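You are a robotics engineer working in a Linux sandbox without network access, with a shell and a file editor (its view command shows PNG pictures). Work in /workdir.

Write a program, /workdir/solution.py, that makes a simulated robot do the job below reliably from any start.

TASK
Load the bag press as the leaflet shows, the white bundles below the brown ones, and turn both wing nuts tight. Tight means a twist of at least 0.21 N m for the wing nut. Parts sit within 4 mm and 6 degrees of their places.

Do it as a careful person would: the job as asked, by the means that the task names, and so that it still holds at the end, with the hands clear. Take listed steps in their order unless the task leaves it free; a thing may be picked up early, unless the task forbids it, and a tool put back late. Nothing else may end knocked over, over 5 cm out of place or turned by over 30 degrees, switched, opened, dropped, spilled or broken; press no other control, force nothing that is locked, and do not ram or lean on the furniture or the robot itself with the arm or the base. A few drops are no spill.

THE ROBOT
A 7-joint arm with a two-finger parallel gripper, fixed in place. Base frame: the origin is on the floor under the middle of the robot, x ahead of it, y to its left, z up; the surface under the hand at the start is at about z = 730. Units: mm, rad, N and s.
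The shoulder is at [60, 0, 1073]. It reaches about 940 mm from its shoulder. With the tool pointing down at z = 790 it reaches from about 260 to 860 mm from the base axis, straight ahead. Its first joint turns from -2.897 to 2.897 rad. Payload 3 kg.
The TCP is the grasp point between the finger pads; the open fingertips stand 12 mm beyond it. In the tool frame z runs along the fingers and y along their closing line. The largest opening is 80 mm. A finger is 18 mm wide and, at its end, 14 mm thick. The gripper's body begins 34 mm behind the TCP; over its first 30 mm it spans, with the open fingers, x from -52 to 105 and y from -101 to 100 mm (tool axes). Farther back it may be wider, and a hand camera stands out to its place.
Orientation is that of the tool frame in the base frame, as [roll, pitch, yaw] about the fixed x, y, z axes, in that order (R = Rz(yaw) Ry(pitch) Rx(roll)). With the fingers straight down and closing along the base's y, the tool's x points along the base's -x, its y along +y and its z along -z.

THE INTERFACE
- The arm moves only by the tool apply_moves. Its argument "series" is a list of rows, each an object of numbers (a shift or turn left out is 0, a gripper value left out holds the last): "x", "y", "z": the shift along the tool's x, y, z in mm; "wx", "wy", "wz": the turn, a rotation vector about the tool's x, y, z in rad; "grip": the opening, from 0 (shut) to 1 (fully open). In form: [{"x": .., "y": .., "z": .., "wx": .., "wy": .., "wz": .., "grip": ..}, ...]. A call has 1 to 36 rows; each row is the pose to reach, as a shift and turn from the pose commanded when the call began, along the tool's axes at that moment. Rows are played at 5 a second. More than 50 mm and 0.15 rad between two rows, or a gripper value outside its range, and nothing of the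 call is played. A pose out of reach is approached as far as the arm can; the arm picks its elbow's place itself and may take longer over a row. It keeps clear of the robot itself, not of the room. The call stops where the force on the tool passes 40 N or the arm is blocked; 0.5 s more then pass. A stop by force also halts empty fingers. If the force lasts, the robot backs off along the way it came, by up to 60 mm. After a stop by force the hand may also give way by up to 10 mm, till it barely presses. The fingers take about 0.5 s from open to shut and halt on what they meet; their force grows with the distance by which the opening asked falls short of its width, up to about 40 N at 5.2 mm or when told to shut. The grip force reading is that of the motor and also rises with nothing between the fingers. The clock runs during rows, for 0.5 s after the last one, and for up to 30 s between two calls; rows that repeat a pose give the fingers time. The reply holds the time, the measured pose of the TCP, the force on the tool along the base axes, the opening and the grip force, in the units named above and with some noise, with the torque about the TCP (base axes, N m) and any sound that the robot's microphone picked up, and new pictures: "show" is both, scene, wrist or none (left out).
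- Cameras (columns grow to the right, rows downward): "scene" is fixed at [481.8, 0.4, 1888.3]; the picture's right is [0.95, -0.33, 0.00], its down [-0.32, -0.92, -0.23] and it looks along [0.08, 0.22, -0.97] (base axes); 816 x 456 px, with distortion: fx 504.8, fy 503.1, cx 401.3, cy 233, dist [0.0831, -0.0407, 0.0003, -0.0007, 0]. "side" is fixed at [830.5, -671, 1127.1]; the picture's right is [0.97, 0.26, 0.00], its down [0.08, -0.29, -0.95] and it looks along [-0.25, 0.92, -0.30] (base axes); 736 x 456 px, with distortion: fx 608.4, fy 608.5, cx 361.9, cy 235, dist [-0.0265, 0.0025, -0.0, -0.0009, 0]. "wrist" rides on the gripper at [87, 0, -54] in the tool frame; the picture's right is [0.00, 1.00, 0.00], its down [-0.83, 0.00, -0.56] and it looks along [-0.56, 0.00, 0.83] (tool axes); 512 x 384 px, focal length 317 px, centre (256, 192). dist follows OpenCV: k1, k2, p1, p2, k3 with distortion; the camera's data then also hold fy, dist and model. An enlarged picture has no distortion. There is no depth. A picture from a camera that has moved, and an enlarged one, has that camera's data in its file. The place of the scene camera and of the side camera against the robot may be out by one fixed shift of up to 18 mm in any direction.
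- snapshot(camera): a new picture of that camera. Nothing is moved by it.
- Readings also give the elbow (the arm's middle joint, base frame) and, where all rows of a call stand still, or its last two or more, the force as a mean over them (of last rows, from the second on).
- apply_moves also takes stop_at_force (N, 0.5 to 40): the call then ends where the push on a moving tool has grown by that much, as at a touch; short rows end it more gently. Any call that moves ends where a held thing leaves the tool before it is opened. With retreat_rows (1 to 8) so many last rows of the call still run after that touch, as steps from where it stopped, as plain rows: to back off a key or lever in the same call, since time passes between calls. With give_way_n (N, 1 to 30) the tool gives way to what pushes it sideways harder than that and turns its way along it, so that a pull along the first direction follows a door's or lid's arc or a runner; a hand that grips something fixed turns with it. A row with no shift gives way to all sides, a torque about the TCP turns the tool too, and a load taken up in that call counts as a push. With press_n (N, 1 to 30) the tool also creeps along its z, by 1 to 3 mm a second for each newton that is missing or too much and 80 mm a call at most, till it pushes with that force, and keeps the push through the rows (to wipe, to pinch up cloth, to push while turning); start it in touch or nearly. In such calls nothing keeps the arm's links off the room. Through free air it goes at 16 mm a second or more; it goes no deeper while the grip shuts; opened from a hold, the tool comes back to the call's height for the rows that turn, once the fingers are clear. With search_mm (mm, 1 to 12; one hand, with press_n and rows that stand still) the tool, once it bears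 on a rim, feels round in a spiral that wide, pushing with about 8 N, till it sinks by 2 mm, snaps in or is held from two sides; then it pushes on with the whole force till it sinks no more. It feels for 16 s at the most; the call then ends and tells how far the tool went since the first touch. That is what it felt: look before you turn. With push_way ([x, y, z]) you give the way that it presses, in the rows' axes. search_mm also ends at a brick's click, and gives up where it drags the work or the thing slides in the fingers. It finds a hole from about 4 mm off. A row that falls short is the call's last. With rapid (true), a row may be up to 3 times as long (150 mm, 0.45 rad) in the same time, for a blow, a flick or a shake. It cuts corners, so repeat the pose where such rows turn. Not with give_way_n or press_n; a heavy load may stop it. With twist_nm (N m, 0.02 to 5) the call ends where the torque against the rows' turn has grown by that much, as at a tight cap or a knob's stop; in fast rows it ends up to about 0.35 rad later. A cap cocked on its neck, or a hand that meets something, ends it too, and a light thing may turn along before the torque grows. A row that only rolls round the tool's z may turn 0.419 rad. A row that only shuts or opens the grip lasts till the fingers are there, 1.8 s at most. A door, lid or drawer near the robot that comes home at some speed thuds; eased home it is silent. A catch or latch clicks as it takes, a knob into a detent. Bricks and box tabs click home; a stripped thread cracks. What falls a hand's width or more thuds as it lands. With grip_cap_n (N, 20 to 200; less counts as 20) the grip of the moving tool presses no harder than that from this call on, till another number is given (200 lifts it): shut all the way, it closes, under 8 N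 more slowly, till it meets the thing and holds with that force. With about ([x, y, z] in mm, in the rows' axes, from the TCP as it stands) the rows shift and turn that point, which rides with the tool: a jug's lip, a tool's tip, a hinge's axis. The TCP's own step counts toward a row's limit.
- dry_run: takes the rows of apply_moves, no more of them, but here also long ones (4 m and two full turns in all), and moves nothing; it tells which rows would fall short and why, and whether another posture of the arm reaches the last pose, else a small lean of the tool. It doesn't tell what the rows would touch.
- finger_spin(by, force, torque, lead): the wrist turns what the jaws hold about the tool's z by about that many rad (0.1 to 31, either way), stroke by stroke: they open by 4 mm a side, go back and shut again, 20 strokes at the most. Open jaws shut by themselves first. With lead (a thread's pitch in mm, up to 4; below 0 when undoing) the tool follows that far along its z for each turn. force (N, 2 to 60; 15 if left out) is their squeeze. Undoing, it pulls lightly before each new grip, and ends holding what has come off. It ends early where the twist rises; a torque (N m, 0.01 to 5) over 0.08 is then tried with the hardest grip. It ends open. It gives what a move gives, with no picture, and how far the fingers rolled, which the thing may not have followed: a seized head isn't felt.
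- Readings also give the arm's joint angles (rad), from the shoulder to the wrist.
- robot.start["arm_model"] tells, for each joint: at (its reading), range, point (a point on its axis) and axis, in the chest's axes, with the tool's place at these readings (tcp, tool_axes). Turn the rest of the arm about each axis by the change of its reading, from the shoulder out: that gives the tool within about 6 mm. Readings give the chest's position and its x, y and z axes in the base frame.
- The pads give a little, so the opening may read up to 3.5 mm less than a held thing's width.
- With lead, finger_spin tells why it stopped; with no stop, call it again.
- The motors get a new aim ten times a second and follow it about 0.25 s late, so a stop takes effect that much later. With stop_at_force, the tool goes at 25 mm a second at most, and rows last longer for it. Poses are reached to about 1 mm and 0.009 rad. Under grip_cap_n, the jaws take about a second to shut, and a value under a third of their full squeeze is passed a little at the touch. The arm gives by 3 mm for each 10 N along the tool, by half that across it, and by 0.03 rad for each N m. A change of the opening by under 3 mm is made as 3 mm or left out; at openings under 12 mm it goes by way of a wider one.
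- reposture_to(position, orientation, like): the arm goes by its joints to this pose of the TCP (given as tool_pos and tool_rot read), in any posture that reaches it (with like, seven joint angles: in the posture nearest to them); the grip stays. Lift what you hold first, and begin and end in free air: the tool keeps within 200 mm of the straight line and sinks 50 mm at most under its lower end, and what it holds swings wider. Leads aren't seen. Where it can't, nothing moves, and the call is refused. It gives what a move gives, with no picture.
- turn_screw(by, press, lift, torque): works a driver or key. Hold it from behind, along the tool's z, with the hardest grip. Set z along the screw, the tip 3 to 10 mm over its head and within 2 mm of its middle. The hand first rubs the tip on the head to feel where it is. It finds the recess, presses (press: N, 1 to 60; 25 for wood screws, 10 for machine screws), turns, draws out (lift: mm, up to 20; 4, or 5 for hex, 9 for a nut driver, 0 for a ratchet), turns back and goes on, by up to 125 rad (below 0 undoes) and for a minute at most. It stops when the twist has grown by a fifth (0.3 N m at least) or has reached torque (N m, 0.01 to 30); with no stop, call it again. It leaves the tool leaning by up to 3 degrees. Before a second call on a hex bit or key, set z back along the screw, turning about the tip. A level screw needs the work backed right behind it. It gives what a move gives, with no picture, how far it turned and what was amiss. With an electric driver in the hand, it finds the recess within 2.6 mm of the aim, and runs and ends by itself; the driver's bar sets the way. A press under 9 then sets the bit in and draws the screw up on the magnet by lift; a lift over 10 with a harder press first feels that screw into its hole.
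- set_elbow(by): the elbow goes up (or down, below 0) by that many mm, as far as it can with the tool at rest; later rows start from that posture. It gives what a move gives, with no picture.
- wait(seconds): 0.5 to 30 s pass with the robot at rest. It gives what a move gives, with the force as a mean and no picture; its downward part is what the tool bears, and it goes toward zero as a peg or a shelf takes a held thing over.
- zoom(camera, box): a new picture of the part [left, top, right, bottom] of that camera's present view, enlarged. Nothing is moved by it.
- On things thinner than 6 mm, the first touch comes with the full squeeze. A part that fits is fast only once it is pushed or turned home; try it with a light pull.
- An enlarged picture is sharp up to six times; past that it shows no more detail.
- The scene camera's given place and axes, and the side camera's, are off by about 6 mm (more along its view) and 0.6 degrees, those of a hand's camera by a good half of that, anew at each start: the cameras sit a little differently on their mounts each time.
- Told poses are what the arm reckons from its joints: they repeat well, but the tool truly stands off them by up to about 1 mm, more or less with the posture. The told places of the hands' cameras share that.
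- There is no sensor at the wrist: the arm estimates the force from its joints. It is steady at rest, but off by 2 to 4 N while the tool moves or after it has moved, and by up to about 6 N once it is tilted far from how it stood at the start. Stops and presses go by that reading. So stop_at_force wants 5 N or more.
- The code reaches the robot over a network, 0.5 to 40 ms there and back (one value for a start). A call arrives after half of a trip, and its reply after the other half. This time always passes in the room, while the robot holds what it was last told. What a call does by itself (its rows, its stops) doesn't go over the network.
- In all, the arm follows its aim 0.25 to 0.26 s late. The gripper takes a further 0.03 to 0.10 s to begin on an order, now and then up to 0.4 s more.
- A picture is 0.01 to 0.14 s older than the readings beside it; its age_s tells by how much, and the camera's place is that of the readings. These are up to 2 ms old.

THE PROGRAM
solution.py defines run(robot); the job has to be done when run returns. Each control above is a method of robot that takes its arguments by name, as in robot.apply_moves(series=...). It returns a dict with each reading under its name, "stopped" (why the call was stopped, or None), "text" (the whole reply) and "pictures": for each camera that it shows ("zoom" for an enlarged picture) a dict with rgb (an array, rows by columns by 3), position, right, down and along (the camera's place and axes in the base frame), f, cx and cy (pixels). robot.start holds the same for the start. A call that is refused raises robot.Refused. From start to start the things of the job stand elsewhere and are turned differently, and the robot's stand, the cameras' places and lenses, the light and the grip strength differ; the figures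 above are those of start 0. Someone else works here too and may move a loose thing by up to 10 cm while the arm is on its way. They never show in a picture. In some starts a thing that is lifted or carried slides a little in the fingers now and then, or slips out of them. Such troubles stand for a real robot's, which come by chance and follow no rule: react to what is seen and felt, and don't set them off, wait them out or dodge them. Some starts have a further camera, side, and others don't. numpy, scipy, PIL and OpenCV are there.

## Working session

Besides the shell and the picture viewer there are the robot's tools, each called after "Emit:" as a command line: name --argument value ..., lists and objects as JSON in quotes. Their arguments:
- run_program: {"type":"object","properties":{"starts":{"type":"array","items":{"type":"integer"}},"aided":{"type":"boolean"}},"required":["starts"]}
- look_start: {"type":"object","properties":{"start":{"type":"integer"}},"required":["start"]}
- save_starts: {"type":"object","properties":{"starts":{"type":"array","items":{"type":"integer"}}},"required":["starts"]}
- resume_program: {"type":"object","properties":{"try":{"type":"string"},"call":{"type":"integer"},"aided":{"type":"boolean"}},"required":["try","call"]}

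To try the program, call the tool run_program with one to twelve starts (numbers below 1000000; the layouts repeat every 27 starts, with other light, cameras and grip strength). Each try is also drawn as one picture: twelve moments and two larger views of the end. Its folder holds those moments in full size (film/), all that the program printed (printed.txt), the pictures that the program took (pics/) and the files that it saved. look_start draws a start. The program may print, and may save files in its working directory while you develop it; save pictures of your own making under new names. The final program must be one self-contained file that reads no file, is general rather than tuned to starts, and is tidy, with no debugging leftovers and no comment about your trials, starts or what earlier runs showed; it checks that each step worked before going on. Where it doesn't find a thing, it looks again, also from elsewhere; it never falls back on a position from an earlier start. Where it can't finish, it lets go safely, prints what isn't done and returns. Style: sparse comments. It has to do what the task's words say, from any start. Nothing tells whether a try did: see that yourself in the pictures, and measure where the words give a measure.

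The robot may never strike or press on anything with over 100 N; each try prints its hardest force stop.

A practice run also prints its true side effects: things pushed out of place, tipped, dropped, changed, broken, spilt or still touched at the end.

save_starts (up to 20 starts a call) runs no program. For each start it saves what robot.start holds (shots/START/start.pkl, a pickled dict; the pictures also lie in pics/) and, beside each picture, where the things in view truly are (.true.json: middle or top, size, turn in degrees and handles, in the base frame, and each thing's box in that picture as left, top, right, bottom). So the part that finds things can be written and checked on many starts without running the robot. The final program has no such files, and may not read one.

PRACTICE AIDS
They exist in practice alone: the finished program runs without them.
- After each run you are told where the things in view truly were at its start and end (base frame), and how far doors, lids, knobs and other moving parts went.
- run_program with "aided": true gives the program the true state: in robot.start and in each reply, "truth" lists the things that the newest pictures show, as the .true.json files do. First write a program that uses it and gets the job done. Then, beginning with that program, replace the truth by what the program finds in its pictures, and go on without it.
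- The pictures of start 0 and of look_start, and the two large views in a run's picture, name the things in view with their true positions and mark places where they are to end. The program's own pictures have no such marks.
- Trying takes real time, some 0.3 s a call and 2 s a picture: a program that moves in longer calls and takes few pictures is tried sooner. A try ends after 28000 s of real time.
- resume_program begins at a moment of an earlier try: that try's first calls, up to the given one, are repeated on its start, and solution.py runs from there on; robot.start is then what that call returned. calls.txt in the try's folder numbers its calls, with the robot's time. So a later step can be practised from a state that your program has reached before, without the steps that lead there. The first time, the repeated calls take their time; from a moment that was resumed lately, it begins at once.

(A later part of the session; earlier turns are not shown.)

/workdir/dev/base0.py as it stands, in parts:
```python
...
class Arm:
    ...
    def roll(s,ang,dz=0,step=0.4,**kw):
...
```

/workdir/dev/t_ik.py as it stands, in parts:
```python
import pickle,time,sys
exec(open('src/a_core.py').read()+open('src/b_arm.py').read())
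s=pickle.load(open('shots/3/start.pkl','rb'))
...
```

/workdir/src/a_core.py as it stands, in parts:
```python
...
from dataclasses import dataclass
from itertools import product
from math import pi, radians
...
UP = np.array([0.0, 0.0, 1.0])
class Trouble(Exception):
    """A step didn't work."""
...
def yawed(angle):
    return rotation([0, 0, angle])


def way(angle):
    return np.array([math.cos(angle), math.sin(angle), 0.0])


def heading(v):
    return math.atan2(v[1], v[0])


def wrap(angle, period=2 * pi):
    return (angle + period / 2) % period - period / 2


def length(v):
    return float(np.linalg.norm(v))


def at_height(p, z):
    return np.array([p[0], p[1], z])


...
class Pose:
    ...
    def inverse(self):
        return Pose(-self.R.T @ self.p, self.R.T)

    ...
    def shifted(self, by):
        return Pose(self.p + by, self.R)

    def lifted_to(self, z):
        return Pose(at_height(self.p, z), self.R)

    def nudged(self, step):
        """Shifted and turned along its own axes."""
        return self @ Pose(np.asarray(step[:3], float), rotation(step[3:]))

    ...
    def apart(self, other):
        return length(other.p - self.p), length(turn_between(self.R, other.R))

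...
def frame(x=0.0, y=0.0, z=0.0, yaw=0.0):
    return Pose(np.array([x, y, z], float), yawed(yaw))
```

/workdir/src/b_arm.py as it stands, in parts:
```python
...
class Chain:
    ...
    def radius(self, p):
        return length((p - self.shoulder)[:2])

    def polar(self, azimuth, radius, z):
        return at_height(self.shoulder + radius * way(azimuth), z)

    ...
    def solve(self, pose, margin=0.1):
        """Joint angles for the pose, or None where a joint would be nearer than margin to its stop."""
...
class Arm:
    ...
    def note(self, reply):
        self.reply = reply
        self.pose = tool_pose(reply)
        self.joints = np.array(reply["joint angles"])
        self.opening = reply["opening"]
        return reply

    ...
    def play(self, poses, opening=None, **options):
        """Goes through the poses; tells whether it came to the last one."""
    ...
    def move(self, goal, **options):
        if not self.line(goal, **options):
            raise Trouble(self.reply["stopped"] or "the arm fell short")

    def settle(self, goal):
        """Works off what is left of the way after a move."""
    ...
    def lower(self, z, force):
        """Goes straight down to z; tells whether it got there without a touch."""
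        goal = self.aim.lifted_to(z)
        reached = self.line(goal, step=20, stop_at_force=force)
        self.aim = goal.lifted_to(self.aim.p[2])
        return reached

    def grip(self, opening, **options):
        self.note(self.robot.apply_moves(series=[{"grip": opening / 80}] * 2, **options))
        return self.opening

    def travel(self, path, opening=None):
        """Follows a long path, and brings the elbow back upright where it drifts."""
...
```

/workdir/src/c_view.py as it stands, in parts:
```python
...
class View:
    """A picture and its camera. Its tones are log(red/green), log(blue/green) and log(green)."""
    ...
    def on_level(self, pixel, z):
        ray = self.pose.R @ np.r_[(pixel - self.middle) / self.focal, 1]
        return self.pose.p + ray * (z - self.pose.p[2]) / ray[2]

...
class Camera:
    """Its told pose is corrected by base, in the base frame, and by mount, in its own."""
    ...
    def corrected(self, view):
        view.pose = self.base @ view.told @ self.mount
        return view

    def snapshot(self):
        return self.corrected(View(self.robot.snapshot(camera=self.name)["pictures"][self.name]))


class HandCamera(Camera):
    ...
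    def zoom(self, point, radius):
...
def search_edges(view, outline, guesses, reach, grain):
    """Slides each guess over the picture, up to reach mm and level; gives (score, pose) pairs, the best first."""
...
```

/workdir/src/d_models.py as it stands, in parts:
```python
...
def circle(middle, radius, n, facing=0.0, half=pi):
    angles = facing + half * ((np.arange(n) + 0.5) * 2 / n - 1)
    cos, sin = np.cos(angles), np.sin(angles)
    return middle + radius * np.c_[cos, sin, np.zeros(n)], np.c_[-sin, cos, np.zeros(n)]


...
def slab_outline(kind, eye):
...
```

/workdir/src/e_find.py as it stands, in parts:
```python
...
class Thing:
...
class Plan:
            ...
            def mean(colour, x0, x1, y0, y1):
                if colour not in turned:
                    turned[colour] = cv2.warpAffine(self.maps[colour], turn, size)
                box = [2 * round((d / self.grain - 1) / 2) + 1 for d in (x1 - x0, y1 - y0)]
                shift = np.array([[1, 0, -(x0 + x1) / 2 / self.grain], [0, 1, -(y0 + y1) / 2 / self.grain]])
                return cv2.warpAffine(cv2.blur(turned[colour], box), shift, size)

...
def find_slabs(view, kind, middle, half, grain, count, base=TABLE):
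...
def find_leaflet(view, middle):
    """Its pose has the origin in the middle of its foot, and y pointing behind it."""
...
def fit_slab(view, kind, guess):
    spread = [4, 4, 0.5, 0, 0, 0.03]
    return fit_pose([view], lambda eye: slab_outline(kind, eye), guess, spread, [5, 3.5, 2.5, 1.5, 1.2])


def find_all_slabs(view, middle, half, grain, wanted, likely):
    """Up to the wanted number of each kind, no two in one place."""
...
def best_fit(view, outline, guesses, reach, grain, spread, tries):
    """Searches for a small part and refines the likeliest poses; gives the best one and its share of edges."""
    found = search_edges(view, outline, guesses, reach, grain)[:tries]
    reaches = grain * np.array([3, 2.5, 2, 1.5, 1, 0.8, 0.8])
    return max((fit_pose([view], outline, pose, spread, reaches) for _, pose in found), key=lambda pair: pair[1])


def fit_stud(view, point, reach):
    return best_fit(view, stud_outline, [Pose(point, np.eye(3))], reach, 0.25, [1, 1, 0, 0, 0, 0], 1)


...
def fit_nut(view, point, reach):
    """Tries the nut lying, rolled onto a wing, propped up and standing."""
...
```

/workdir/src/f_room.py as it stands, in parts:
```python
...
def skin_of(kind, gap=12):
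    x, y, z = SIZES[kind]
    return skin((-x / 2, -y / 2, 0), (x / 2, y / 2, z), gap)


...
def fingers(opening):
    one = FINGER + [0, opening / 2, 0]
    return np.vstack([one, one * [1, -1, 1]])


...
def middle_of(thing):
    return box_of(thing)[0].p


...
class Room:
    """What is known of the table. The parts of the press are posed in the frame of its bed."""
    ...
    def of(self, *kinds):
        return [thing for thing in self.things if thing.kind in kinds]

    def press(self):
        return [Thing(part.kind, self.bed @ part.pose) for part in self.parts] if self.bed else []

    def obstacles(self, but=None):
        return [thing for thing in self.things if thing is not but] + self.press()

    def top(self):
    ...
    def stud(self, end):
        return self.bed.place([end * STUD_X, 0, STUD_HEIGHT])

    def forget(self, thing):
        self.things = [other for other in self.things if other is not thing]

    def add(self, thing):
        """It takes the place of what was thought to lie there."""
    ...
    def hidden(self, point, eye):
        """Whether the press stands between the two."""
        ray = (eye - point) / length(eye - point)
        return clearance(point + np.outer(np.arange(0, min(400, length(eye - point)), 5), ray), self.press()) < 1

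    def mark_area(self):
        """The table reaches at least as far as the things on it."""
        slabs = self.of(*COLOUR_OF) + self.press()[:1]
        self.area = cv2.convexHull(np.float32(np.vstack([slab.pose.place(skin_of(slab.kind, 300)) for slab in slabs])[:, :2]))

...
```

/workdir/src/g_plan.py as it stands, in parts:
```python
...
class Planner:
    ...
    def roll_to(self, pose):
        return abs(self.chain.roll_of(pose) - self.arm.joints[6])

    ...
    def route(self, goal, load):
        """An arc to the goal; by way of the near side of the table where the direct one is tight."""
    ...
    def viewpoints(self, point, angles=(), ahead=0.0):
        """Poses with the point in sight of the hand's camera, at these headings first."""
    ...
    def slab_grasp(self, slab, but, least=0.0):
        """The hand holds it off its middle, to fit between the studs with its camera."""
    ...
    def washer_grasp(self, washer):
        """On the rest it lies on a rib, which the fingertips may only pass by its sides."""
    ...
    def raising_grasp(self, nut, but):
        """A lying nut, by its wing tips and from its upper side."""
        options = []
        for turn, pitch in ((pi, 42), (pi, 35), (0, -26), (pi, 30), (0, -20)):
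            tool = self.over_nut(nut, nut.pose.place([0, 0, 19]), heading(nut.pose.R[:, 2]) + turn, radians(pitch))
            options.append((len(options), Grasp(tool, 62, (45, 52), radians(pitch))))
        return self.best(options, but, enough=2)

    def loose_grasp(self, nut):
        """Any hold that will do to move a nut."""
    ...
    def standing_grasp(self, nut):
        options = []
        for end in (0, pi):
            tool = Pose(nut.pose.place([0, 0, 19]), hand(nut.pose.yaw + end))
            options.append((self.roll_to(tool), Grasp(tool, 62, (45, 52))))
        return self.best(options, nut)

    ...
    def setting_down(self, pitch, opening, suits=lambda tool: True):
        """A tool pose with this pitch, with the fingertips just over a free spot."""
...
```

```bash
cd /workdir; python3 - <<'EOF'
def sub(path, old, new):
    s=open(path).read(); assert s.count(old)==1,(path,old,s.count(old)); open(path,'w').write(s.replace(old,new))
sub('src/a_core.py','import product','import islice, product')
sub('src/f_room.py','''        return [thing for thing in self.things if thing is not but] + self.press()
''','''        sure = [thing for thing in self.things if thing.kind != "metal" or thing.score > 0.3]
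        return [thing for thing in sure if thing is not but] + self.press()
''')
EOF
cat > src/h_hand.py <<'EOF'
# ---------------------------------------------------------------- moving and holding

class Hand:
    """held is posed in the tool frame."""

    def __init__(self, arm, plan, room):
        self.arm, self.plan, self.room = arm, plan, room
        self.held = self.grasp = None

    def rise(self):
        if self.arm.aim.p[2] < CARRY - 2:
            self.arm.move(self.arm.aim.lifted_to(CARRY))

    def fly(self, goal, opening=None):
        """Goes to the goal, or to the carrying height over it."""
        self.rise()
        load = self.held.pose.place(skin_of(self.held.kind, 25)) if self.held else fingers(80)
        self.arm.travel(self.plan.route(goal.lifted_to(max(CARRY, goal.p[2])), load), opening)
        self.check_hold()

    def holds(self):
        low, high = self.grasp.width
        return low < self.arm.opening < high

    def check_hold(self):
        if self.held and not self.holds():
            raise Trouble(f"the {self.held.kind} slipped out")

    def hover(self, grasp, gap):
        self.fly(grasp.tool, grasp.opening)
        self.arm.settle(grasp.tool.shifted(gap * UP))

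    def take(self, thing, grasp):
        """From the hover over it."""
        arm = self.arm
        if not arm.lower(grasp.tool.p[2], 8) and arm.pose.p[2] > grasp.tool.p[2] + 2:
            raise Trouble(f"the hand met something over the {thing.kind}")
        arm.grip(0, grip_cap_n=28 if "bundle" in thing.kind else 200)
        self.grasp = grasp
        if not self.holds():
            arm.grip(grasp.opening)
            raise Trouble(f"the grip missed the {thing.kind}")
        self.room.forget(thing)
        pose = arm.pose.inverse() @ thing.pose
        self.held = Thing(thing.kind, pose.shifted([0, -middle_of(Thing(thing.kind, pose))[1], 0]))
        self.rise()
        self.check_hold()

    def release(self):
        self.arm.grip(min(80, max(self.grasp.opening, self.arm.opening + 14)))
        held, self.held = self.held, None
        return Thing(held.kind, self.arm.pose @ held.pose)

    def set_down(self, tool):
        self.fly(tool)
        self.arm.move(tool.shifted(30 * UP))
        self.check_hold()
        self.arm.lower(tool.p[2], 7)
        thing = self.release()
        self.room.add(thing)
        self.rise()
        return thing

    def drag(self, slab):
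        """Presses lightly on a slab and slides it a stretch."""
        arm = self.arm
        tool, shifts = self.plan.drag(slab)
        shifts = shifts[:11]
        self.fly(tool, 0)
        arm.move(tool.shifted(15 * UP))
        arm.lower(tool.p[2] - 3, 6)
        if arm.pose.p[2] > tool.p[2] + 4:
            raise Trouble(f"the hand met something over the {slab.kind}")
        pressed = tool.lifted_to(min(arm.pose.p[2], tool.p[2]) - 2.5)
        path = [pressed.shifted(part * a + (1 - part) * b) for a, b in zip(shifts, [0 * UP] + shifts) for part in (0.5, 1)]
        arm.play([pressed] + path + path[-1:])
        slab.pose = slab.pose.shifted(at_height(arm.pose.p - tool.p, 0))
        self.rise()


EOF
cat > src/i_eyes.py <<'EOF'
# ---------------------------------------------------------------- looking

def outline_of(kind):
    return {"washer": washer_outline, "nut": nut_outline}.get(kind, lambda eye: slab_outline(kind, eye))


def stands(nut):
    return nut.pose.R[2, 2] > 0.9


def lies_flat(nut):
    return abs(nut.pose.R[2, 2]) < 0.15 and abs(nut.pose.R[2, 1]) < 0.15


class Eyes:
    def __init__(self, robot, hand):
        self.hand, self.arm, self.plan, self.room = hand, hand.arm, hand.plan, hand.room
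        self.chain, self.wrist = self.arm.chain, self.plan.camera
        self.scene = Camera(robot, "scene")
        first = View(robot.start["pictures"]["scene"])
        self.middle = first.on_level(first.middle, TABLE)

    def park(self, other_side=False):
        """Takes the arm out of the scene camera's way."""
        middle = self.chain.azimuth(self.room.bed.p if self.room.bed else self.middle)
        side = -1 if (middle > 0) != other_side else 1
        azimuth = np.clip(middle + side * radians(82), -radians(105), radians(105))
        self.hand.fly(Pose(self.chain.polar(azimuth, 340, TABLE + 350), hand(azimuth + pi)), 80)

    def wanted(self):
        """How many of each slab lie about."""
        placed = [part.kind for part in self.room.press()]
        return {kind: (ORDER.count(kind) or 1) - placed.count(kind) for kind in COLOUR_OF}

    def likely(self, view):
        return lambda thing: 260 < self.chain.radius(thing.pose.p) < 960 \
            and not self.room.hidden(middle_of(thing), view.pose.p)

    def read_scene(self, view):
        room, likely = self.room, self.likely(view)
        slabs = find_all_slabs(view, self.middle, 900, 3, self.wanted(), likely)
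        for slab in slabs:
            slab.pose = fit_slab(view, slab.kind, slab.pose)[0].lifted_to(TABLE)
        room.things = (find_leaflet(view, self.middle) or room.of("leaflet")) + slabs
        room.things += filter(likely, find_metal(view, self.middle, 900, 2, room.things + room.press()))

    def survey(self, other_side=False):
        self.park(other_side)
        view = self.scene.snapshot()
        self.read_scene(view)
        return view

    def slabs_in(self, view, middle):
        found = []
        for slab in find_all_slabs(view, middle, 330, 2, self.wanted(), self.likely(view)):
            pose, share = fit_slab(view, slab.kind, slab.pose)
            if share > 0.5:
                found.append(Thing(slab.kind, pose.lifted_to(TABLE), share))
        return found

    def get_bearings(self):
        """Finds the press and the parts, and calibrates both cameras on them."""
        room = self.room
        for other_side in (False, True, False):
            scene = self.survey(other_side)
            if not room.of("bed"):
                continue
            rough = room.of("bed")[0].pose
            azimuth = self.chain.azimuth(rough.p)
            self.hand.fly(Pose(at_height(rough.p, TABLE + 290), hand(azimuth + pi)), 80)
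            beds = find_slabs(self.wrist.snapshot(), "bed", rough.p, 300, 2, 1)
            if beds:
                break
        else:
            raise Trouble("the press isn't to be found")
        seen = [thing for thing in room.things if thing.kind in COLOUR_OF]
        room.forget(room.of("bed")[0])
        room.bed = beds[0].pose
        pairs = [(rough.p, room.bed.p)]
        for view in self.calibrate():
            pairs[0] = rough.p, room.bed.p
            for slab, old in product(self.slabs_in(view, room.bed.p), seen):
                if slab.kind == old.kind and length(slab.pose.p - room.bed.p - old.pose.p + rough.p) < 20:
                    pairs.append((old.pose.p, slab.pose.p))
        self.register(scene, pairs)
        self.read_scene(self.scene.corrected(scene))
        room.mark_area()

    def register(self, view, pairs):
        """Shifts, turns and raises the scene camera so that it sees things where they were measured."""
        seen, measured = (np.array([complex(*p[:2]) for p in side]) for side in zip(*pairs))
        a, b = seen - seen.mean(), measured - measured.mean()
        gain = (np.vdot(a, b) + 1e4) / (np.vdot(a, a) + 1e4)
        eye, R = view.told.p, yawed(np.angle(gain))
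        foot = measured.mean() + gain * (complex(*eye[:2]) - seen.mean())
        self.scene.base = Pose(np.array([foot.real, foot.imag, TABLE + abs(gain) * (eye[2] - TABLE)]) - R @ eye, R)

    def calibrate(self):
        """Looks at the bed and its studs from opposite sides; gives the wide views."""
        arm, room, wrist = self.arm, self.room, self.wrist
        views, offsets = [], []

        def look(end, view):
            views.append((end, view))
            offsets.append(view.told.p - (arm.pose @ wrist.eye).p)

        for turn in (pi, 0):
            self.hand.fly(Pose(at_height(room.bed.p, TABLE + 290), hand(self.chain.azimuth(room.bed.p) + turn)))
            look(0, wrist.snapshot())
        self.adjust(views, 12)
        for angle in sorted((room.bed.yaw, room.bed.yaw + pi), key=lambda a: self.plan.roll_to(Pose(room.bed.p, hand(a)))):
            for end in (-1, 1):
                tip = room.stud(end)
                self.hand.fly(Pose(tip + 60 * UP - 45 * way(angle), hand(angle)))
                look(end, wrist.zoom(tip, 22))
                arm.move(Pose(tip + 22 * UP, hand(angle)))
                look(end, wrist.zoom(tip, 22))
        wrist.base = frame(*-np.mean(offsets, axis=0))
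        for reach in (12, 3, 2):
            miss = self.adjust(views, reach)
        if miss > 1:
            raise Trouble("the hand's camera couldn't be calibrated")
        return [wrist.corrected(view) for end, view in views if not end]

    def adjust(self, views, reach):
        """Fits the bed's pose and the camera's mount to all the views; gives the usual miss in mm."""
        bed, wrist = self.room.bed, self.wrist
        corners = skin_of("bed", 300)[1::2]
        sightings = []
        for end, view in views:
            wrist.corrected(view)
            if end:
                points = np.array([[end * STUD_X, 0, STUD_HEIGHT]])
                seen = fit_stud(view, self.room.stud(end), reach)[0].p[None]
            else:
                reaches = np.maximum(reach * np.array([1, 0.75, 0.5, 0.35, 0.25, 0.15]), 1.5)
                pose, _ = fit_pose([view], outline_of("bed"), bed, [5, 5, 5, 0.02, 0.02, 0.03], reaches)
                points, seen = corners, pose.place(corners)
            rays = view.pose.local(seen)
            sightings.append((wrist.base @ view.told, points, rays[:, :2] / rays[:, 2:], 0.3 if end else 0.6))
        spread = np.array([30, 30, 0.7, 0.2, 4, 4, 5, 0.01, 0.01, 0.01])

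        def poses(x):
            return bed.lifted_to(TABLE) @ frame(*x[:4]), frame().nudged(x[4:])

        def misses(x):
            placed, mount = poses(x)
            parts = [x / spread]
            for told, points, rays, error in sightings:
                local = (told @ mount).local(placed.place(points))
                parts.append((local[:, :2] - rays * local[:, 2:]).ravel() / error)
            return np.concatenate(parts)

        fit = least_squares(misses, np.zeros(10), x_scale=spread, loss="soft_l1", f_scale=2)
        self.room.bed, wrist.mount = poses(fit.x)
        return 0.3 * float(np.median(np.abs(fit.fun[10:])))

    def find_studs(self):
        """Measures again where the press stands."""
        room = self.room
        angle = min((room.bed.yaw, room.bed.yaw + pi), key=lambda a: self.plan.roll_to(Pose(room.bed.p, hand(a))))
        tips = []
        for end in (-1, 1):
            tip = room.stud(end)
            self.hand.fly(Pose(tip + 60 * UP - 45 * way(angle), hand(angle)), 80)
            pose, share = fit_stud(self.wrist.zoom(tip, 18), tip, 8)
            tips.append(pose.p)
        if abs(length(tips[1] - tips[0]) - 2 * STUD_X) > 2:
            raise Trouble("the studs aren't where they were")
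        room.bed = Pose(at_height(np.mean(tips, axis=0), room.bed.p[2]), yawed(heading(tips[1] - tips[0])))

    def look_along(self, slab, skip=0):
        top = slab.pose.place([0, 0, SIZES[slab.kind][2]])
        angles = slab.pose.yaw, slab.pose.yaw + pi
        for pose in islice(self.plan.viewpoints(top + UP, angles, SIZES[slab.kind][0] / 2 - 50), skip, None):
            self.hand.fly(pose, 80)
            return self.wrist.snapshot()
        raise Trouble(f"no place to look at the {slab.kind} from")

    def measure_slab(self, slab):
        """Looks till it is found where it was expected; None if it isn't there."""
        room, failures = self.room, 0
        for _ in range(4):
            found = self.slabs_in(self.look_along(slab, failures), slab.pose.p)
            for thing in found:
                room.add(thing)
            near = [thing for thing in found if thing.kind == slab.kind and length(thing.pose.p - slab.pose.p) < 150]
            if not near:
                failures += 1
                if failures == 2:
                    break
                continue
            room.forget(slab)
            expected, slab = slab.pose, min(near, key=lambda thing: length(thing.pose.p - slab.pose.p))
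            if length(slab.pose.p - expected.p) < 20 and abs(wrap(slab.pose.yaw - expected.yaw, pi)) < 0.15:
                return slab
        room.forget(slab)
        return None

    def measure_metal(self, thing):
        """Tells a washer from a nut, from two sides; None if it is neither."""
        room, point = self.room, middle_of(thing)
        room.forget(thing)
        views = []
        for pose in self.plan.viewpoints(point + 15 * UP):
            if views and pose.apart(self.arm.pose)[1] < 0.5:
                continue
            self.hand.fly(pose, 80)
            views.append(self.wrist.zoom(point, 50))
            if len(views) == 2:
                break
            fits = {"nut": fit_nut(views[0], point, 25),
                    "washer": fit_washer(views[0], point, 25, TABLE + np.array([0, 8, 16]))}
            kind = max(fits, key=lambda kind: fits[kind][1])
            guess, share = fits[kind]
            if share < 0.55:
                return None
            point = middle_of(Thing(kind, guess))
        if not views:
            return None
        spread = [3, 3, 3, 0.15, 0.15, 0.15 * (kind == "nut")]
        pose, share = fit_pose(views, outline_of(kind), guess, spread, [4, 3, 2, 1.5, 1, 0.8, 0.7])
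        found = Thing(kind, pose, share)
        room.add(found)
        return found

    def check(self, thing, limit):
        """A last look from close above."""
        if thing.kind in COLOUR_OF:
            pose, share = fit_slab(self.wrist.snapshot(), thing.kind, thing.pose)
        else:
            view = self.wrist.zoom(middle_of(thing), 32)
            pose, share = fit_pose([view], outline_of(thing.kind), thing.pose, [1, 1, 1, 0.03, 0.03, 0.03], [2.5, 2, 1.5, 1, 0.7])
        if share < 0.4 or length(pose.p - thing.pose.p) > limit:
            raise Trouble(f"the {thing.kind} isn't where it was")

    def in_hand(self):
        """Measures how the held thing sits in the fingers."""
        held, tool = self.hand.held, self.arm.pose
        guess = tool @ held.pose
        if held.kind in COLOUR_OF:
            view, spread, reaches = self.wrist.snapshot(), [3, 1, 3, 0.01, 0.08, 0.02], [4, 3, 2, 1.2, 0.8, 0.5]
        else:
            view, spread, reaches = self.wrist.zoom(tool.p, 28), [2, 1, 2, 0.02, 0.1, 0.02], [2.5, 2, 1.5, 1, 0.7, 0.5]
        pose, share = fit_pose([view], outline_of(held.kind), guess, spread, reaches)
        return guess.inverse() @ pose, share

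    def top_slab(self, kind):
        """The slab just laid on the stack, posed in the bed's frame."""
        expected = self.room.bed @ frame(z=self.room.top())
        view = self.look_along(Thing(kind, expected))
        guesses = [expected @ frame(yaw=radians(turn)) for turn in range(-30, 31, 2)]
        _, pose = search_edges(view, outline_of(kind), guesses, 30, 1.2)[0]
        pose, share = fit_pose([view], outline_of(kind), pose, [4, 4, 1, 0, 0, 0.03], [3, 2, 1.5, 1.2])
        return Thing(kind, self.room.bed.inverse() @ pose, share)

    def nut_on(self, end, angle, z):
        """The nut on a stud, seen from almost straight above."""
        tip = self.room.stud(end)
        self.hand.fly(Pose(tip + 75 * UP - 45 * way(angle), hand(angle)), 70)
        guesses = [Pose(at_height(tip, z), yawed(radians(turn))) for turn in range(0, 180, 6)]
        view = self.wrist.zoom(tip, 40)
        pose, share = best_fit(view, nut_outline, guesses, 8, 0.5, [2, 2, 2, 0.02, 0.02, 0.1], 2)
        return Thing("nut", pose, share)


EOF
cat > src/j_job.py <<'EOF'
# ---------------------------------------------------------------- the job

TWIST = 0.42
LEAD = 1.5


class Job:
    def __init__(self, robot):
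        self.arm, self.room = Arm(robot), Room()
        self.plan = Planner(self.arm, HandCamera(self.arm), self.room)
        self.hand = Hand(self.arm, self.plan, self.room)
        self.eyes = Eyes(robot, self.hand)
        self.chain = self.arm.chain

    def steps(self):
        yield "finding the press", self.eyes.get_bearings, ()
        for number, kind in enumerate(ORDER, 1):
            yield f"layer {number} ({kind})", self.load, (kind,)
        for number, end in enumerate((-1, 1), 1):
            yield f"washer {number}", self.fit_washer, (end,)
        for number, end in enumerate((-1, 1), 1):
            yield f"wing nut {number}", self.start_nut, (end,)
        yield "tightening the wing nuts", self.tighten, ()

    def attempt(self, step, *args):
        for left in range(5, -1, -1):
            try:
                return step(*args)
            except Trouble:
                if not left:
                    raise
                self.recover()

    def recover(self):
        """Ends with the hand empty and up; what it held goes back where it was taken."""
        arm, hand = self.arm, self.hand
        if hand.held and hand.holds():
            hand.set_down(hand.grasp.tool)
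        hand.held = None
        hand.rise()
        arm.grip(80)

    def searches(self):
        """Ever wider ways to look for a part."""
        yield
        yield self.eyes.survey()
        yield self.eyes.survey(other_side=True)

    def find_slab(self, kind):
        for _ in self.searches():
            for slab in sorted(self.room.of(kind), key=lambda slab: (not self.plan.slab_grasp(slab, slab), self.chain.radius(slab.pose.p))):
                slab = self.eyes.measure_slab(slab)
                if slab:
                    return slab
        raise Trouble(f"no {kind} is to be found")

    def find_metal(self, kind):
        room = self.room
        for _ in self.searches():
            places = room.of(kind)
            if kind == "washer":
                places += [Thing("metal", rest.pose @ frame(x, 0, 8)) for rest in room.of("rest") for x in (-70, -25, 25, 70)
                           if room.bed.local(rest.pose.place([x, 0, 0]))[0] ** 2 < room.bed.local(rest.pose.p)[0] ** 2]
            for place in places + sorted(room.of("metal"), key=lambda thing: -thing.score):
                thing = self.eyes.measure_metal(place)
                if thing and thing.kind == kind:
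                    return thing
        raise Trouble(f"no {kind} is to be found")

    def pick(self, thing, grasp):
        if not grasp:
            raise Trouble(f"no room to get at the {thing.kind}")
        self.hand.hover(grasp, 42 if thing.kind in COLOUR_OF else 32)
        self.eyes.check(thing, 3)
        self.hand.take(thing, grasp)

    def pick_slab(self, kind):
        slab = self.find_slab(kind)
        for _ in range(8):
            grasp = self.plan.slab_grasp(slab, slab)
            if grasp:
                return self.pick(slab, grasp)
            self.hand.drag(slab)
            slab = self.eyes.measure_slab(slab) or self.find_slab(kind)
        raise Trouble(f"the {kind} can't be brought into reach")

    def hold_over(self, targets, gap):
        """Brings the held thing over the handiest of the targets, gap above the studs; gives the tool's pose there."""
        tools = [target @ self.hand.held.pose.inverse() for target in targets]
        target, tool = min((pair for pair in zip(targets, tools) if self.plan.reaches(pair[1])),
                           key=lambda pair: self.plan.roll_to(pair[1]))
        self.hand.fly(tool)
        self.eyes.in_hand()
        self.arm.settle(tool.shifted((self.room.stud(1)[2] + gap - target.p[2]) * UP))
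        return tool

    def load(self, kind):
        arm, room = self.arm, self.room
        self.pick_slab(kind)
        tool = self.hold_over([room.bed @ frame(z=room.top(), yaw=end) for end in (0, pi)], 4)
        arm.lower(tool.p[2] - 2, 8)
        self.hand.check_hold()
        if arm.pose.p[2] > tool.p[2] + 3:
            raise Trouble(f"the {kind} doesn't go down")
        self.hand.release()
        slab = self.eyes.top_slab(kind)
        room.parts.append(Thing(kind, frame(z=room.top())))
        self.eyes.find_studs()

    def fit_washer(self, end):
        arm, room = self.arm, self.room
        washer = self.find_metal("washer")
        self.pick(washer, self.plan.washer_grasp(washer))
        seat = at_height(room.stud(end), room.bed.p[2] + room.top())
        tool = self.hold_over([Pose(seat, yawed(radians(turn))) for turn in range(0, 360, 15)], 3)
        arm.lower(tool.p[2] + 1, 8)
        self.hand.check_hold()
        if arm.pose.p[2] > tool.p[2] + 5:
            raise Trouble("the washer doesn't go down")
        self.hand.release()
        self.hand.rise()

    def stand_nut(self):
        """Turns a nut upright on the table, moving it to a handier place first where need be."""
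        hand, plan = self.hand, self.plan
        nut = self.find_metal("nut")
        for _ in range(8):
            grasp = plan.standing_grasp(nut) if stands(nut) else None
            if grasp:
                return nut, grasp
            grasp = plan.raising_grasp(nut, nut) if lies_flat(nut) else None
            if grasp:
                self.pick(nut, grasp)
                pitch = radians(-28 if grasp.pitch > 0 else 45)
                tool = plan.setting_down(pitch, 64)
                lowest = tool.place(hand.held.pose.place(circle(np.zeros(3), HUB_RADIUS, 16)[0]))[:, 2].min()
                tool = tool.shifted((TABLE - lowest) * UP)
            else:
                grasp = plan.loose_grasp(nut)
                self.pick(nut, grasp)
                tool = plan.setting_down(grasp.pitch, 64, lambda tool: plan.raising_grasp(Thing("nut", tool @ hand.held.pose), None))
            nut = self.eyes.measure_metal(hand.set_down(tool)) or self.find_metal("nut")
        raise Trouble("the nut won't stand")

    def turn(self, angle, **options):
        """Turns clockwise, following the thread; tells whether the twist stayed low."""
        start = self.arm.aim
        n = math.ceil(angle / options.pop("step"))
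        poses = [start.nudged([0, 0, LEAD * a / (2 * pi), 0, 0, a]) for a in angle * np.arange(1, n + 1) / n]
        return self.arm.roll(poses, **options)

    def start_nut(self, end):
        arm, room = self.arm, self.room
        self.eyes.find_studs() if end < 0 else None
        self.pick(*self.stand_nut())
        tip = room.stud(end)
        upright = Pose(tip, hand(self.chain.azimuth(tip) + pi + 3.1))
        tool = self.hold_over([Pose(tip, (upright @ self.hand.held.pose).R)], 3)
        arm.lower(tool.p[2] - 4, 7)
        self.hand.check_hold()
        arm.roll(4.9, 0, 0.25, press_n=6)
        if arm.pose.p[2] > tool.p[2] - 2.5:
            raise Trouble("the nut doesn't take on the thread")
        self.hand.release()
        self.hand.rise()
        self.screw(end, 4)

    def screw(self, end, strokes, step=0.4):
        """Turns a nut by its hub; gives how far it went before the twist rose, or None if it didn't."""
        arm, chain, room = self.arm, self.chain, self.room
        seat = room.bed.p[2] + room.top() + SIZES["washer"][2]
        nut = self.eyes.nut_on(end, chain.azimuth(room.stud(end)) + pi + 1.5, seat)
        tools = [Pose(at_height(nut.pose.p, seat + 14), hand(nut.pose.yaw + side * pi / 2)) for side in (-1, 1)]
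        tool = min((tool for tool in tools if chain.solve(tool, 0.15) is not None), key=chain.roll_of)
        self.hand.fly(tool, 62)
        arm.settle(tool.shifted(28 * UP))
        if not arm.lower(tool.p[2], 8) and arm.pose.p[2] > tool.p[2] + 3:
            raise Trouble("the hand met something over the nut")
        for left in range(strokes - 1, -1, -1):
            if not 15 < arm.grip(0, grip_cap_n=200) < 24:
                arm.grip(62)
                raise Trouble("the grip missed the nut's hub")
            before = arm.joints[6]
            angle = min(pi, chain.high[6] - 0.2 - before)
            free = arm.roll(angle, LEAD * angle / (2 * pi), step, twist_nm=TWIST)
            turned = arm.joints[6] - before
            arm.grip(62)
            if not free or not left:
                break
            arm.roll(-pi, -LEAD * angle / (2 * pi), 0.41)
        self.hand.rise()
        return None if free else turned

    def tighten(self):
        """By turns, till each nut has been found tight twice."""
        tight = {-1: 0, 1: 0}
        for end in (-1, 1) * 14:
            tight[end] = 0 if self.screw(end, 1, 0.15) is None else tight[end] + 1
            if min(tight.values()) >= 2:
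                return
        raise Trouble("the nuts don't get tight")


def run(robot):
    job = Job(robot)
    steps = list(job.steps())
    for done, (_, step, args) in enumerate(steps):
        try:
            job.attempt(step, *args)
        except (Trouble, robot.Refused) as trouble:
            print(f"Stopped, since {trouble}. Not done: {', '.join(name for name, _, _ in steps[done:])}.")
            break
    job.recover()
    job.eyes.park()
EOF
python3 - <<'EOF'
def sub(path, old, new):
    s=open(path).read(); assert s.count(old)==1,(path,old,s.count(old)); open(path,'w').write(s.replace(old,new))
s=open('/workdir/src/j_job.py').read()
a=s.index('    def turn(self, angle'); b=s.index('    def start_nut')
open('/workdir/src/j_job.py','w').write(s[:a]+s[b:])
sub('/workdir/src/b_arm.py','''    def grip(self, opening''','''    def roll(self, angle, sink, step, **options):
        """Turns about the tool's z and sinks along it; tells whether nothing stopped it."""
        n = math.ceil(abs(angle) / step)
        rows = [{"wz": angle * i / n, "z": sink * i / n} for i in range(1, n + 1)]
        self.note(self.robot.apply_moves(series=rows, **options))
        self.aim = self.pose if self.reply["stopped"] or "press_n" in options else self.aim.nudged([0, 0, sink, 0, 0, angle])
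        return not self.reply["stopped"]

    def grip(self, opening''')
EOF
cat > dev/trace.py <<'EOF'


# ======== dev trace
import traceback as _tb, time as _time, pickle as _pickle
_LOG=open('log.txt','w'); _D=[0]; _N=[0]; _P=[0]; _JOB=[None]; _TRUTH=[None]
def _f(x):
    if isinstance(x,Pose):
        e=Rotation.from_matrix(x.R)
        if x.R[2,2]<-.5: s='h%.1f/%.1f'%(math.degrees(x.yaw),math.degrees(math.asin(x.R[2,0])))
        else: s='%.1f/%.1f/%.1f'%tuple(e.as_euler('ZYX',degrees=True))
        return '<%.1f %.1f %.1f %s>'%(*x.p,s)
    if isinstance(x,Thing): return '%s%s%.2f'%(x.kind,_f(x.pose),x.score)
    if isinstance(x,Grasp): return 'G%s%d'%(_f(x.tool),x.opening)
    if isinstance(x,np.ndarray): return str(np.round(x,1).tolist()) if x.size<8 else 'arr'
    if isinstance(x,(list,tuple)): return '['+' '.join(_f(y) for y in x[:4])+(' +%d'%(len(x)-4) if len(x)>4 else '')+']'
    if isinstance(x,(float,np.floating)): return '%.2f'%x
    if isinstance(x,(str,int,bool,np.bool_)) or x is None: return str(x)
    return '.'
def say(*a): _LOG.write('  '*_D[0]+' '.join(x if isinstance(x,str) else _f(x) for x in a)+'\n'); _LOG.flush()
def _wrap(owner,name,deep=True,after=None):
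    fn=getattr(owner,name) if owner else globals()[name]
    def w(*a,**k):
        b=a[1:] if owner else a
        if deep: say('>',name,*b,'#%d'%_N[0]); _D[0]+=1
        try: r=fn(*a,**k)
        except Trouble as e:
            if deep: _D[0]-=1
            if not getattr(e,'said',0): say('!!',name,str(e)); e.said=1
            raise
        if deep: _D[0]-=1
        if not deep: say('=',name,*b,'->',r,*(after(a[0]) if after else ()))
        elif r is not None or after: say('<',name,r,*(after(a[0]) if after else ()))
        return r
    if owner: setattr(owner,name,w)
    else: globals()[name]=w
for _n in 'load fit_washer start_nut stand_nut screw tighten recover pick hold_over'.split():
    if hasattr(Job,_n): _wrap(Job,_n)
for _n in 'take set_down drag'.split(): _wrap(Hand,_n)
for _n in 'get_bearings measure_slab measure_metal check'.split(): _wrap(Eyes,_n)
for _n in 'in_hand top_slab nut_on slabs_in'.split(): _wrap(Eyes,_n,False)
_wrap(Eyes,'adjust',False,lambda s:(s.room.bed,s.wrist.mount,s.wrist.base))
_wrap(Eyes,'register',False,lambda s:(s.scene.base,))
_wrap(Eyes,'find_studs',False,lambda s:(s.room.bed,))
_wrap(Eyes,'read_scene',False,lambda s:tuple(s.room.things))
_st=lambda s:(s.pose,'F',np.array(s.reply['force']),'T',s.reply['ft_torque'][2],'op',s.opening,str(s.reply['stopped'] or '')[:60])
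for _n in 'lower roll grip'.split(): _wrap(Arm,_n,False,_st)
_wrap(Arm,'settle',False,lambda s:(s.pose,))
_wrap(Planner,'drag',False)
_fp=fit_pose
def fit_pose(views,outline,guess,spread,reaches):
    r=_fp(views,outline,guess,spread,reaches)
    import sys
    if sys._getframe(1).f_code.co_name=='check' or sys._getframe(2).f_code.co_name=='check': say('fit',guess.inverse()@r[0],r[1])
    return r
_NAME={'press bed':'bed','white bag bundle':'white bundle','brown bag bundle':'brown bundle','press board':'board','press beam':'beam','wing nut':'nut'}
class _Robot:
    def __init__(s,r): s._r=r; s.start=r.start; s.Refused=r.Refused
    def __getattr__(s,n):
        fn=getattr(s._r,n)
        def w(**k):
            o=fn(**k); _N[0]+=1
            if n in('snapshot','zoom'):
                say('pic #%d %s'%(_N[0],k['camera']))
                j=_JOB[0]; T=o.get('truth')
                if T and j and j.hand.held:
                    mine=j.arm.pose@j.hand.held.pose; m=middle_of(Thing(j.hand.held.kind,mine))
                    t=min(T,key=lambda t:length(np.array(t['centre'])-m)); say('  truth held',t['name'],(np.array(t['centre'])-m)@j.arm.pose.R,wrap(t['yaw']-math.degrees(mine.yaw),180),t['tilt'])
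            if n=='reposture_to': say('reposture #%d'%_N[0])
            if o.get('stopped') and not(k.get('stop_at_force') or k.get('twist_nm')): say('STOP #%d'%_N[0],str(o['stopped']))
            for key in set(o)-set(s.start)-{'truth'}:
                if n=='apply_moves': say('key',key,str(o[key])[:80])
            return o
        return w
_init=Job.__init__
def _i(s,r): _init(s,r); _JOB[0]=s
Job.__init__=_i
_run=run
def run(robot):
    t=_time.process_time()
    try: _run(_Robot(robot))
    except Exception: say(_tb.format_exc()); print(_tb.format_exc()[-600:])
    say('END calls',_N[0],'cpu',_time.process_time()-t,'time',_JOB[0].arm.reply['time_s'])
EOF
cat > dev/build.sh <<'EOF'
#!/bin/bash
cd /workdir
cat src/?_*.py > solution.py
[ "$1" = final ] || cat dev/trace.py $1 >> solution.py
python3 -m py_compile solution.py && (python3 -m pyflakes solution.py 2>/dev/null; wc -l solution.py)
EOF
chmod +x dev/build.sh; dev/build.sh
```

```text
1641 solution.py
```

Emit:
run_program --starts '[0]' --aided true

```text
start 0: the program ran to its end; ended at 996 s after 701 calls; force stops 0; side effects: none; picture: runs/022_start0/film.png
truly, at the start (base frame, mm): press bed middle [448.0, 343.0, 801.0], turned -42.0 degrees; white bag bundle middle [210.0, 414.0, 738.0], turned -60.0 degrees; press board middle [599.0, 179.0, 735.0], turned 45.0 degrees; white bag bundle middle [403.0, 207.0, 738.0], turned 147.0 degrees; press board middle [676.0, 137.0, 735.0], turned 46.0 degrees; brown bag bundle middle [490.0, 693.0, 738.0], turned 166.0 degrees; press board middle [841.0, 8.0, 735.0], turned -173.0 degrees; brown bag bundle middle [121.0, 546.0, 738.0], turned 57.0 degrees; press beam middle [680.0, 422.0, 741.0], turned -56.0 degrees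; washer middle [317.0, 605.0, 748.0], turned -40.0 degrees; washer middle [359.0, 570.0, 748.0], turned -40.0 degrees; wing nut middle [454.0, 500.0, 739.0], turned 19.0 degrees; wing nut middle [375.0, 798.0, 739.0], turned 161.0 degrees; washer rest middle [301.0, 618.0, 738.0], turned -40.0 degrees
truly, at the end (base frame, mm): press bed middle [450.0, 340.0, 801.0], turned -42.0 degrees; white bag bundle middle [451.0, 340.0, 776.0], turned -42.0 degrees; press board middle [451.0, 341.0, 764.0], turned 138.0 degrees; white bag bundle middle [453.0, 340.0, 751.0], turned 138.0 degrees; press board middle [452.0, 340.0, 789.0], turned 138.0 degrees; brown bag bundle middle [450.0, 341.0, 828.0], turned 138.0 degrees; press board middle [451.0, 340.0, 815.0], turned 138.0 degrees; brown bag bundle middle [452.0, 341.0, 802.0], turned -42.0 degrees; press beam middle [451.0, 341.0, 846.0], turned -42.0 degrees; washer middle [370.0, 414.0, 859.0], turned -54.0 degrees; washer middle [531.0, 268.0, 859.0], turned -71.0 degrees; wing nut middle [370.0, 413.0, 874.0], turned 100.0 degrees; wing nut middle [530.0, 268.0, 874.0], turned -79.0 degrees
```

View /workdir/runs/022_start0/film.png

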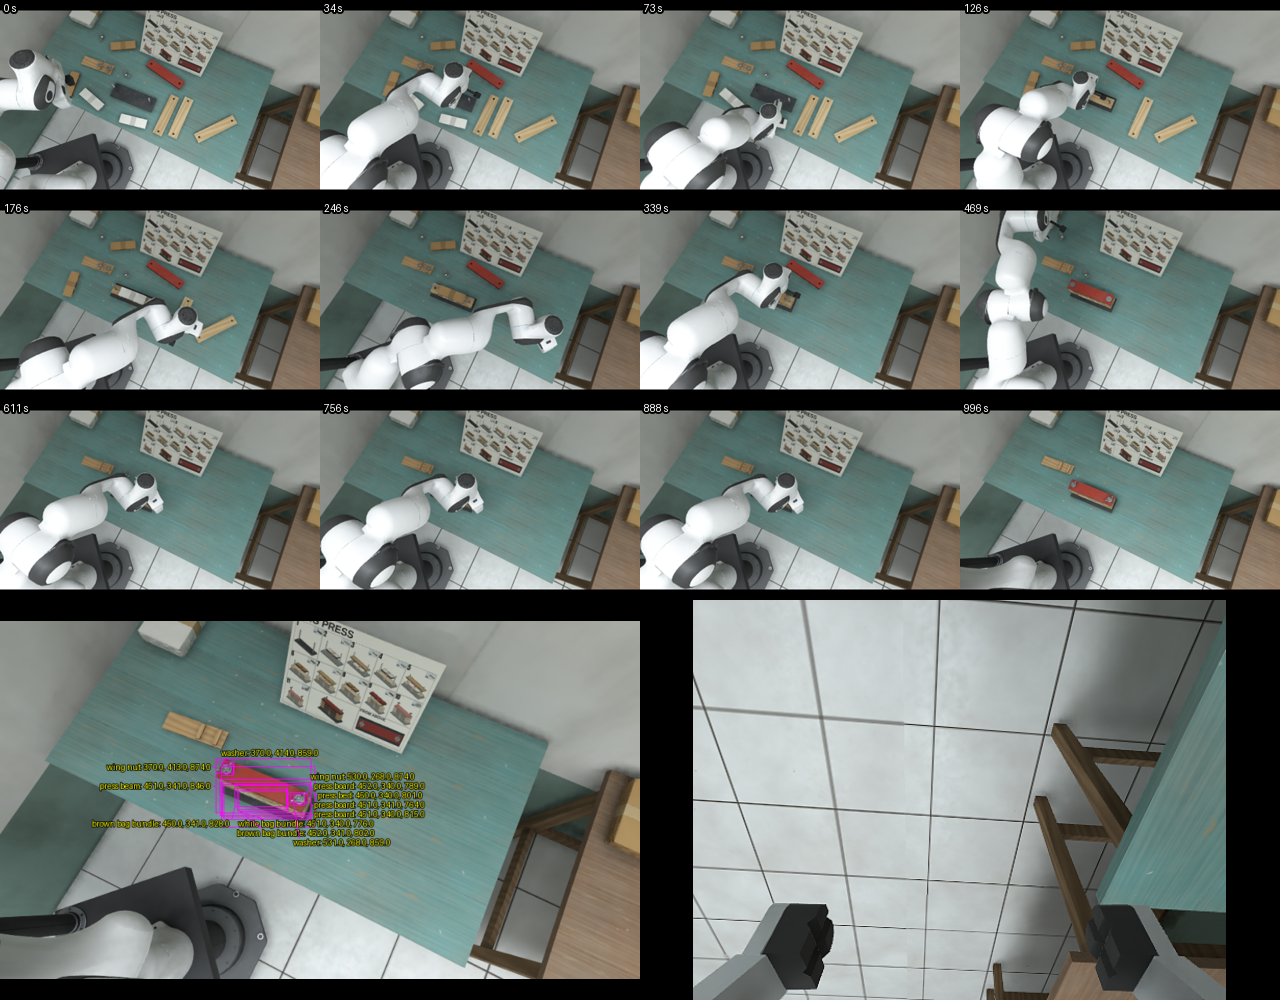

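```bash
cd /workdir; ls runs/022_start0; wc runs/022_start0/log.txt; grep -v '^ *pic #' runs/022_start0/log.txt | cut -c1-210 | sed 's/^ *//' | head -75
```

```text
calls.txt
film
film.png
log.txt
pics
printed.txt
solution.py
 1227 12921 77175 runs/022_start0/log.txt
> get_bearings #0
key joints allow a turn about the tool's z of [2.443, -5.236]
reposture #2
key joints allow a turn about the tool's z of [2.967, -4.538]
reposture #4
= read_scene . -> None leaflet<736.2 458.2 730.0 -44.4/0.0/0.0>0.92 white bundle<400.6 197.1 730.0 147.1/0.0/0.0>0.95 board<595.1 169.2 730.0 45.4/0.0/0.0>0.92 brown bundle<121.2 532.2 730.0 56.7/0.0/0.0>0.91
key joints allow a turn about the tool's z of [2.793, -3.665]
reposture #7
key joints allow a turn about the tool's z of [2.094, -3.491]
reposture #9
key joints allow a turn about the tool's z of [1.92, -3.491]
reposture #12
key joints allow a turn about the tool's z of [3.665, -1.92]
key joints allow a turn about the tool's z of [5.061, -0.349]
reposture #16
= adjust [[0 .] [0 .]] 12 -> 0.07 <450.1 344.7 730.0 138.0/0.0/0.0> <-0.6 -0.5 1.5 -0.0/-0.0/-0.1> <0.0 0.0 0.0 0.0/0.0/0.0>
key joints allow a turn about the tool's z of [4.014, -1.745]
key joints allow a turn about the tool's z of [4.538, -1.92]
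key joints allow a turn about the tool's z of [4.538, -1.745]
key joints allow a turn about the tool's z of [3.491, -2.269]
reposture #24
key joints allow a turn about the tool's z of [3.665, -2.269]
key joints allow a turn about the tool's z of [3.491, -2.094]
key joints allow a turn about the tool's z of [2.269, -3.665]
key joints allow a turn about the tool's z of [1.047, -4.887]
reposture #31
key joints allow a turn about the tool's z of [0.873, -5.585]
key joints allow a turn about the tool's z of [0.873, -5.061]
key joints allow a turn about the tool's z of [0.524, -5.236]
reposture #37
key joints allow a turn about the tool's z of [0.349, -5.934]
= adjust [[0 .] [0 .] [-1 .] [-1 .] +6] 12 -> 0.37 <448.9 343.5 730.1 138.3/0.0/0.0> <-0.3 -2.7 2.1 -0.2/0.0/-0.3> <0.5 0.5 -0.1 0.0/0.0/0.0>
= adjust [[0 .] [0 .] [-1 .] [-1 .] +6] 3 -> 0.19 <448.8 343.3 730.1 138.3/0.0/0.0> <-0.2 -2.0 1.8 -0.3/-0.0/0.0> <0.5 0.5 -0.1 0.0/0.0/0.0>
= adjust [[0 .] [0 .] [-1 .] [-1 .] +6] 2 -> 0.20 <448.8 343.3 730.1 138.3/0.0/0.0> <-0.2 -2.0 1.8 -0.3/-0.0/0.0> <0.5 0.5 -0.1 0.0/0.0/0.0>
= slabs_in . [448.8, 343.3, 730.1] -> []
= slabs_in . [448.8, 343.3, 730.1] -> [white bundle<404.7 208.0 730.0 146.6/0.0/0.0>0.70 white bundle<212.8 415.1 730.0 120.1/0.0/0.0>0.68]
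= register . [[[444.6, 333.7, 730.0] [448.8, 343.3, 730.1]] [[400.6, 197.1, 730.0] [404.7, 208.0, 730.0]] [[209.3, 401.8, 730.0] [212.8, 415.1, 730.0]]] -> None <2.5 12.2 5.0 -0.4/0.0/0.0>
= read_scene . -> None leaflet<742.2 468.2 730.0 -44.4/0.0/0.0>0.92 white bundle<404.2 208.0 730.0 146.9/0.0/0.0>0.93 board<599.5 178.6 730.0 45.1/0.0/0.0>0.92 board<675.3 136.8 730.0 45.4/0.0/0.0>0.91 brown 
> load white bundle #40
> measure_slab white bundle<404.2 208.0 730.0 146.9/0.0/0.0>0.93 #40
key joints allow a turn about the tool's z of [0.349, -5.411]
key joints allow a turn about the tool's z of [0.873, -5.585]
= slabs_in . [404.2, 208.0, 730.0] -> [white bundle<403.3 207.5 730.0 147.0/0.0/0.0>0.73]
< measure_slab white bundle<403.3 207.5 730.0 147.0/0.0/0.0>0.73
> pick white bundle<403.3 207.5 730.0 147.0/0.0/0.0>0.73 G<420.1 196.6 743.5 h147.0/0.0>68 #43
key joints allow a turn about the tool's z of [1.047, -4.887]
reposture #45
key joints allow a turn about the tool's z of [1.92, -5.585]
key joints allow a turn about the tool's z of [1.92, -5.585]
key joints allow a turn about the tool's z of [1.745, -5.585]
key joints allow a turn about the tool's z of [1.745, -5.585]
key joints allow a turn about the tool's z of [1.745, -5.585]
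= settle <420.1 196.6 785.5 h147.0/0.0> -> None <420.1 197.1 786.2 h146.9/0.4>
> check white bundle<403.3 207.5 730.0 147.0/0.0/0.0>0.73 3 #50
fit <-0.2 0.3 -0.2 0.1/0.0/0.0> 0.79
> take white bundle<403.3 207.5 730.0 147.0/0.0/0.0>0.73 G<420.1 196.6 743.5 h147.0/0.0>68 #51
key joints allow a turn about the tool's z of [1.92, -5.585]
= lower 743.50 8 -> True <420.4 196.4 744.0 h146.9/0.4> F [0.1, 2.3, 0.1] T 0.31 op 68.00 
key joints allow a turn about the tool's z of [1.92, -5.585]
key mean force [0.1, 1.67, 0.38]
= grip 0 -> 47.90 <420.4 196.3 744.0 h147.4/0.4> F [0.2, 1.2, -0.6] T 0.27 op 47.90 
key joints allow a turn about the tool's z of [1.047, -4.887]
> hold_over [<448.8 343.3 744.1 138.3/0.0/0.0> <448.8 343.3 744.1 -41.7/0.0/0.0>] 4 #54
key joints allow a turn about the tool's z of [0.698, -5.061]
reposture #56
truth held white bag bundle [-0.6, -0.9, -0.1] 0.62 0
= in_hand -> [<0.5 0.1 0.5 0.1/0.2/0.0> 0.61]
key joints allow a turn about the tool's z of [0.698, -5.76]
key joints allow a turn about the tool's z of [0.698, -5.76]
= settle <464.2 329.8 890.1 h138.8/0.4> -> None <464.4 329.5 890.2 h138.8/0.4>
< hold_over <464.2 329.8 758.1 h138.8/0.4>
key joints allow a turn about the tool's z of [1.396, -5.76]
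= lower 756.06 8 -> True <465.6 330.0 757.8 h138.8/0.4> F [-4.1, 1.9, 4.0] T 0.14 op 47.90 
key joints allow a turn about the tool's z of [1.396, -5.76]
key mean force [-2.99, 2.4, -2.02]
```

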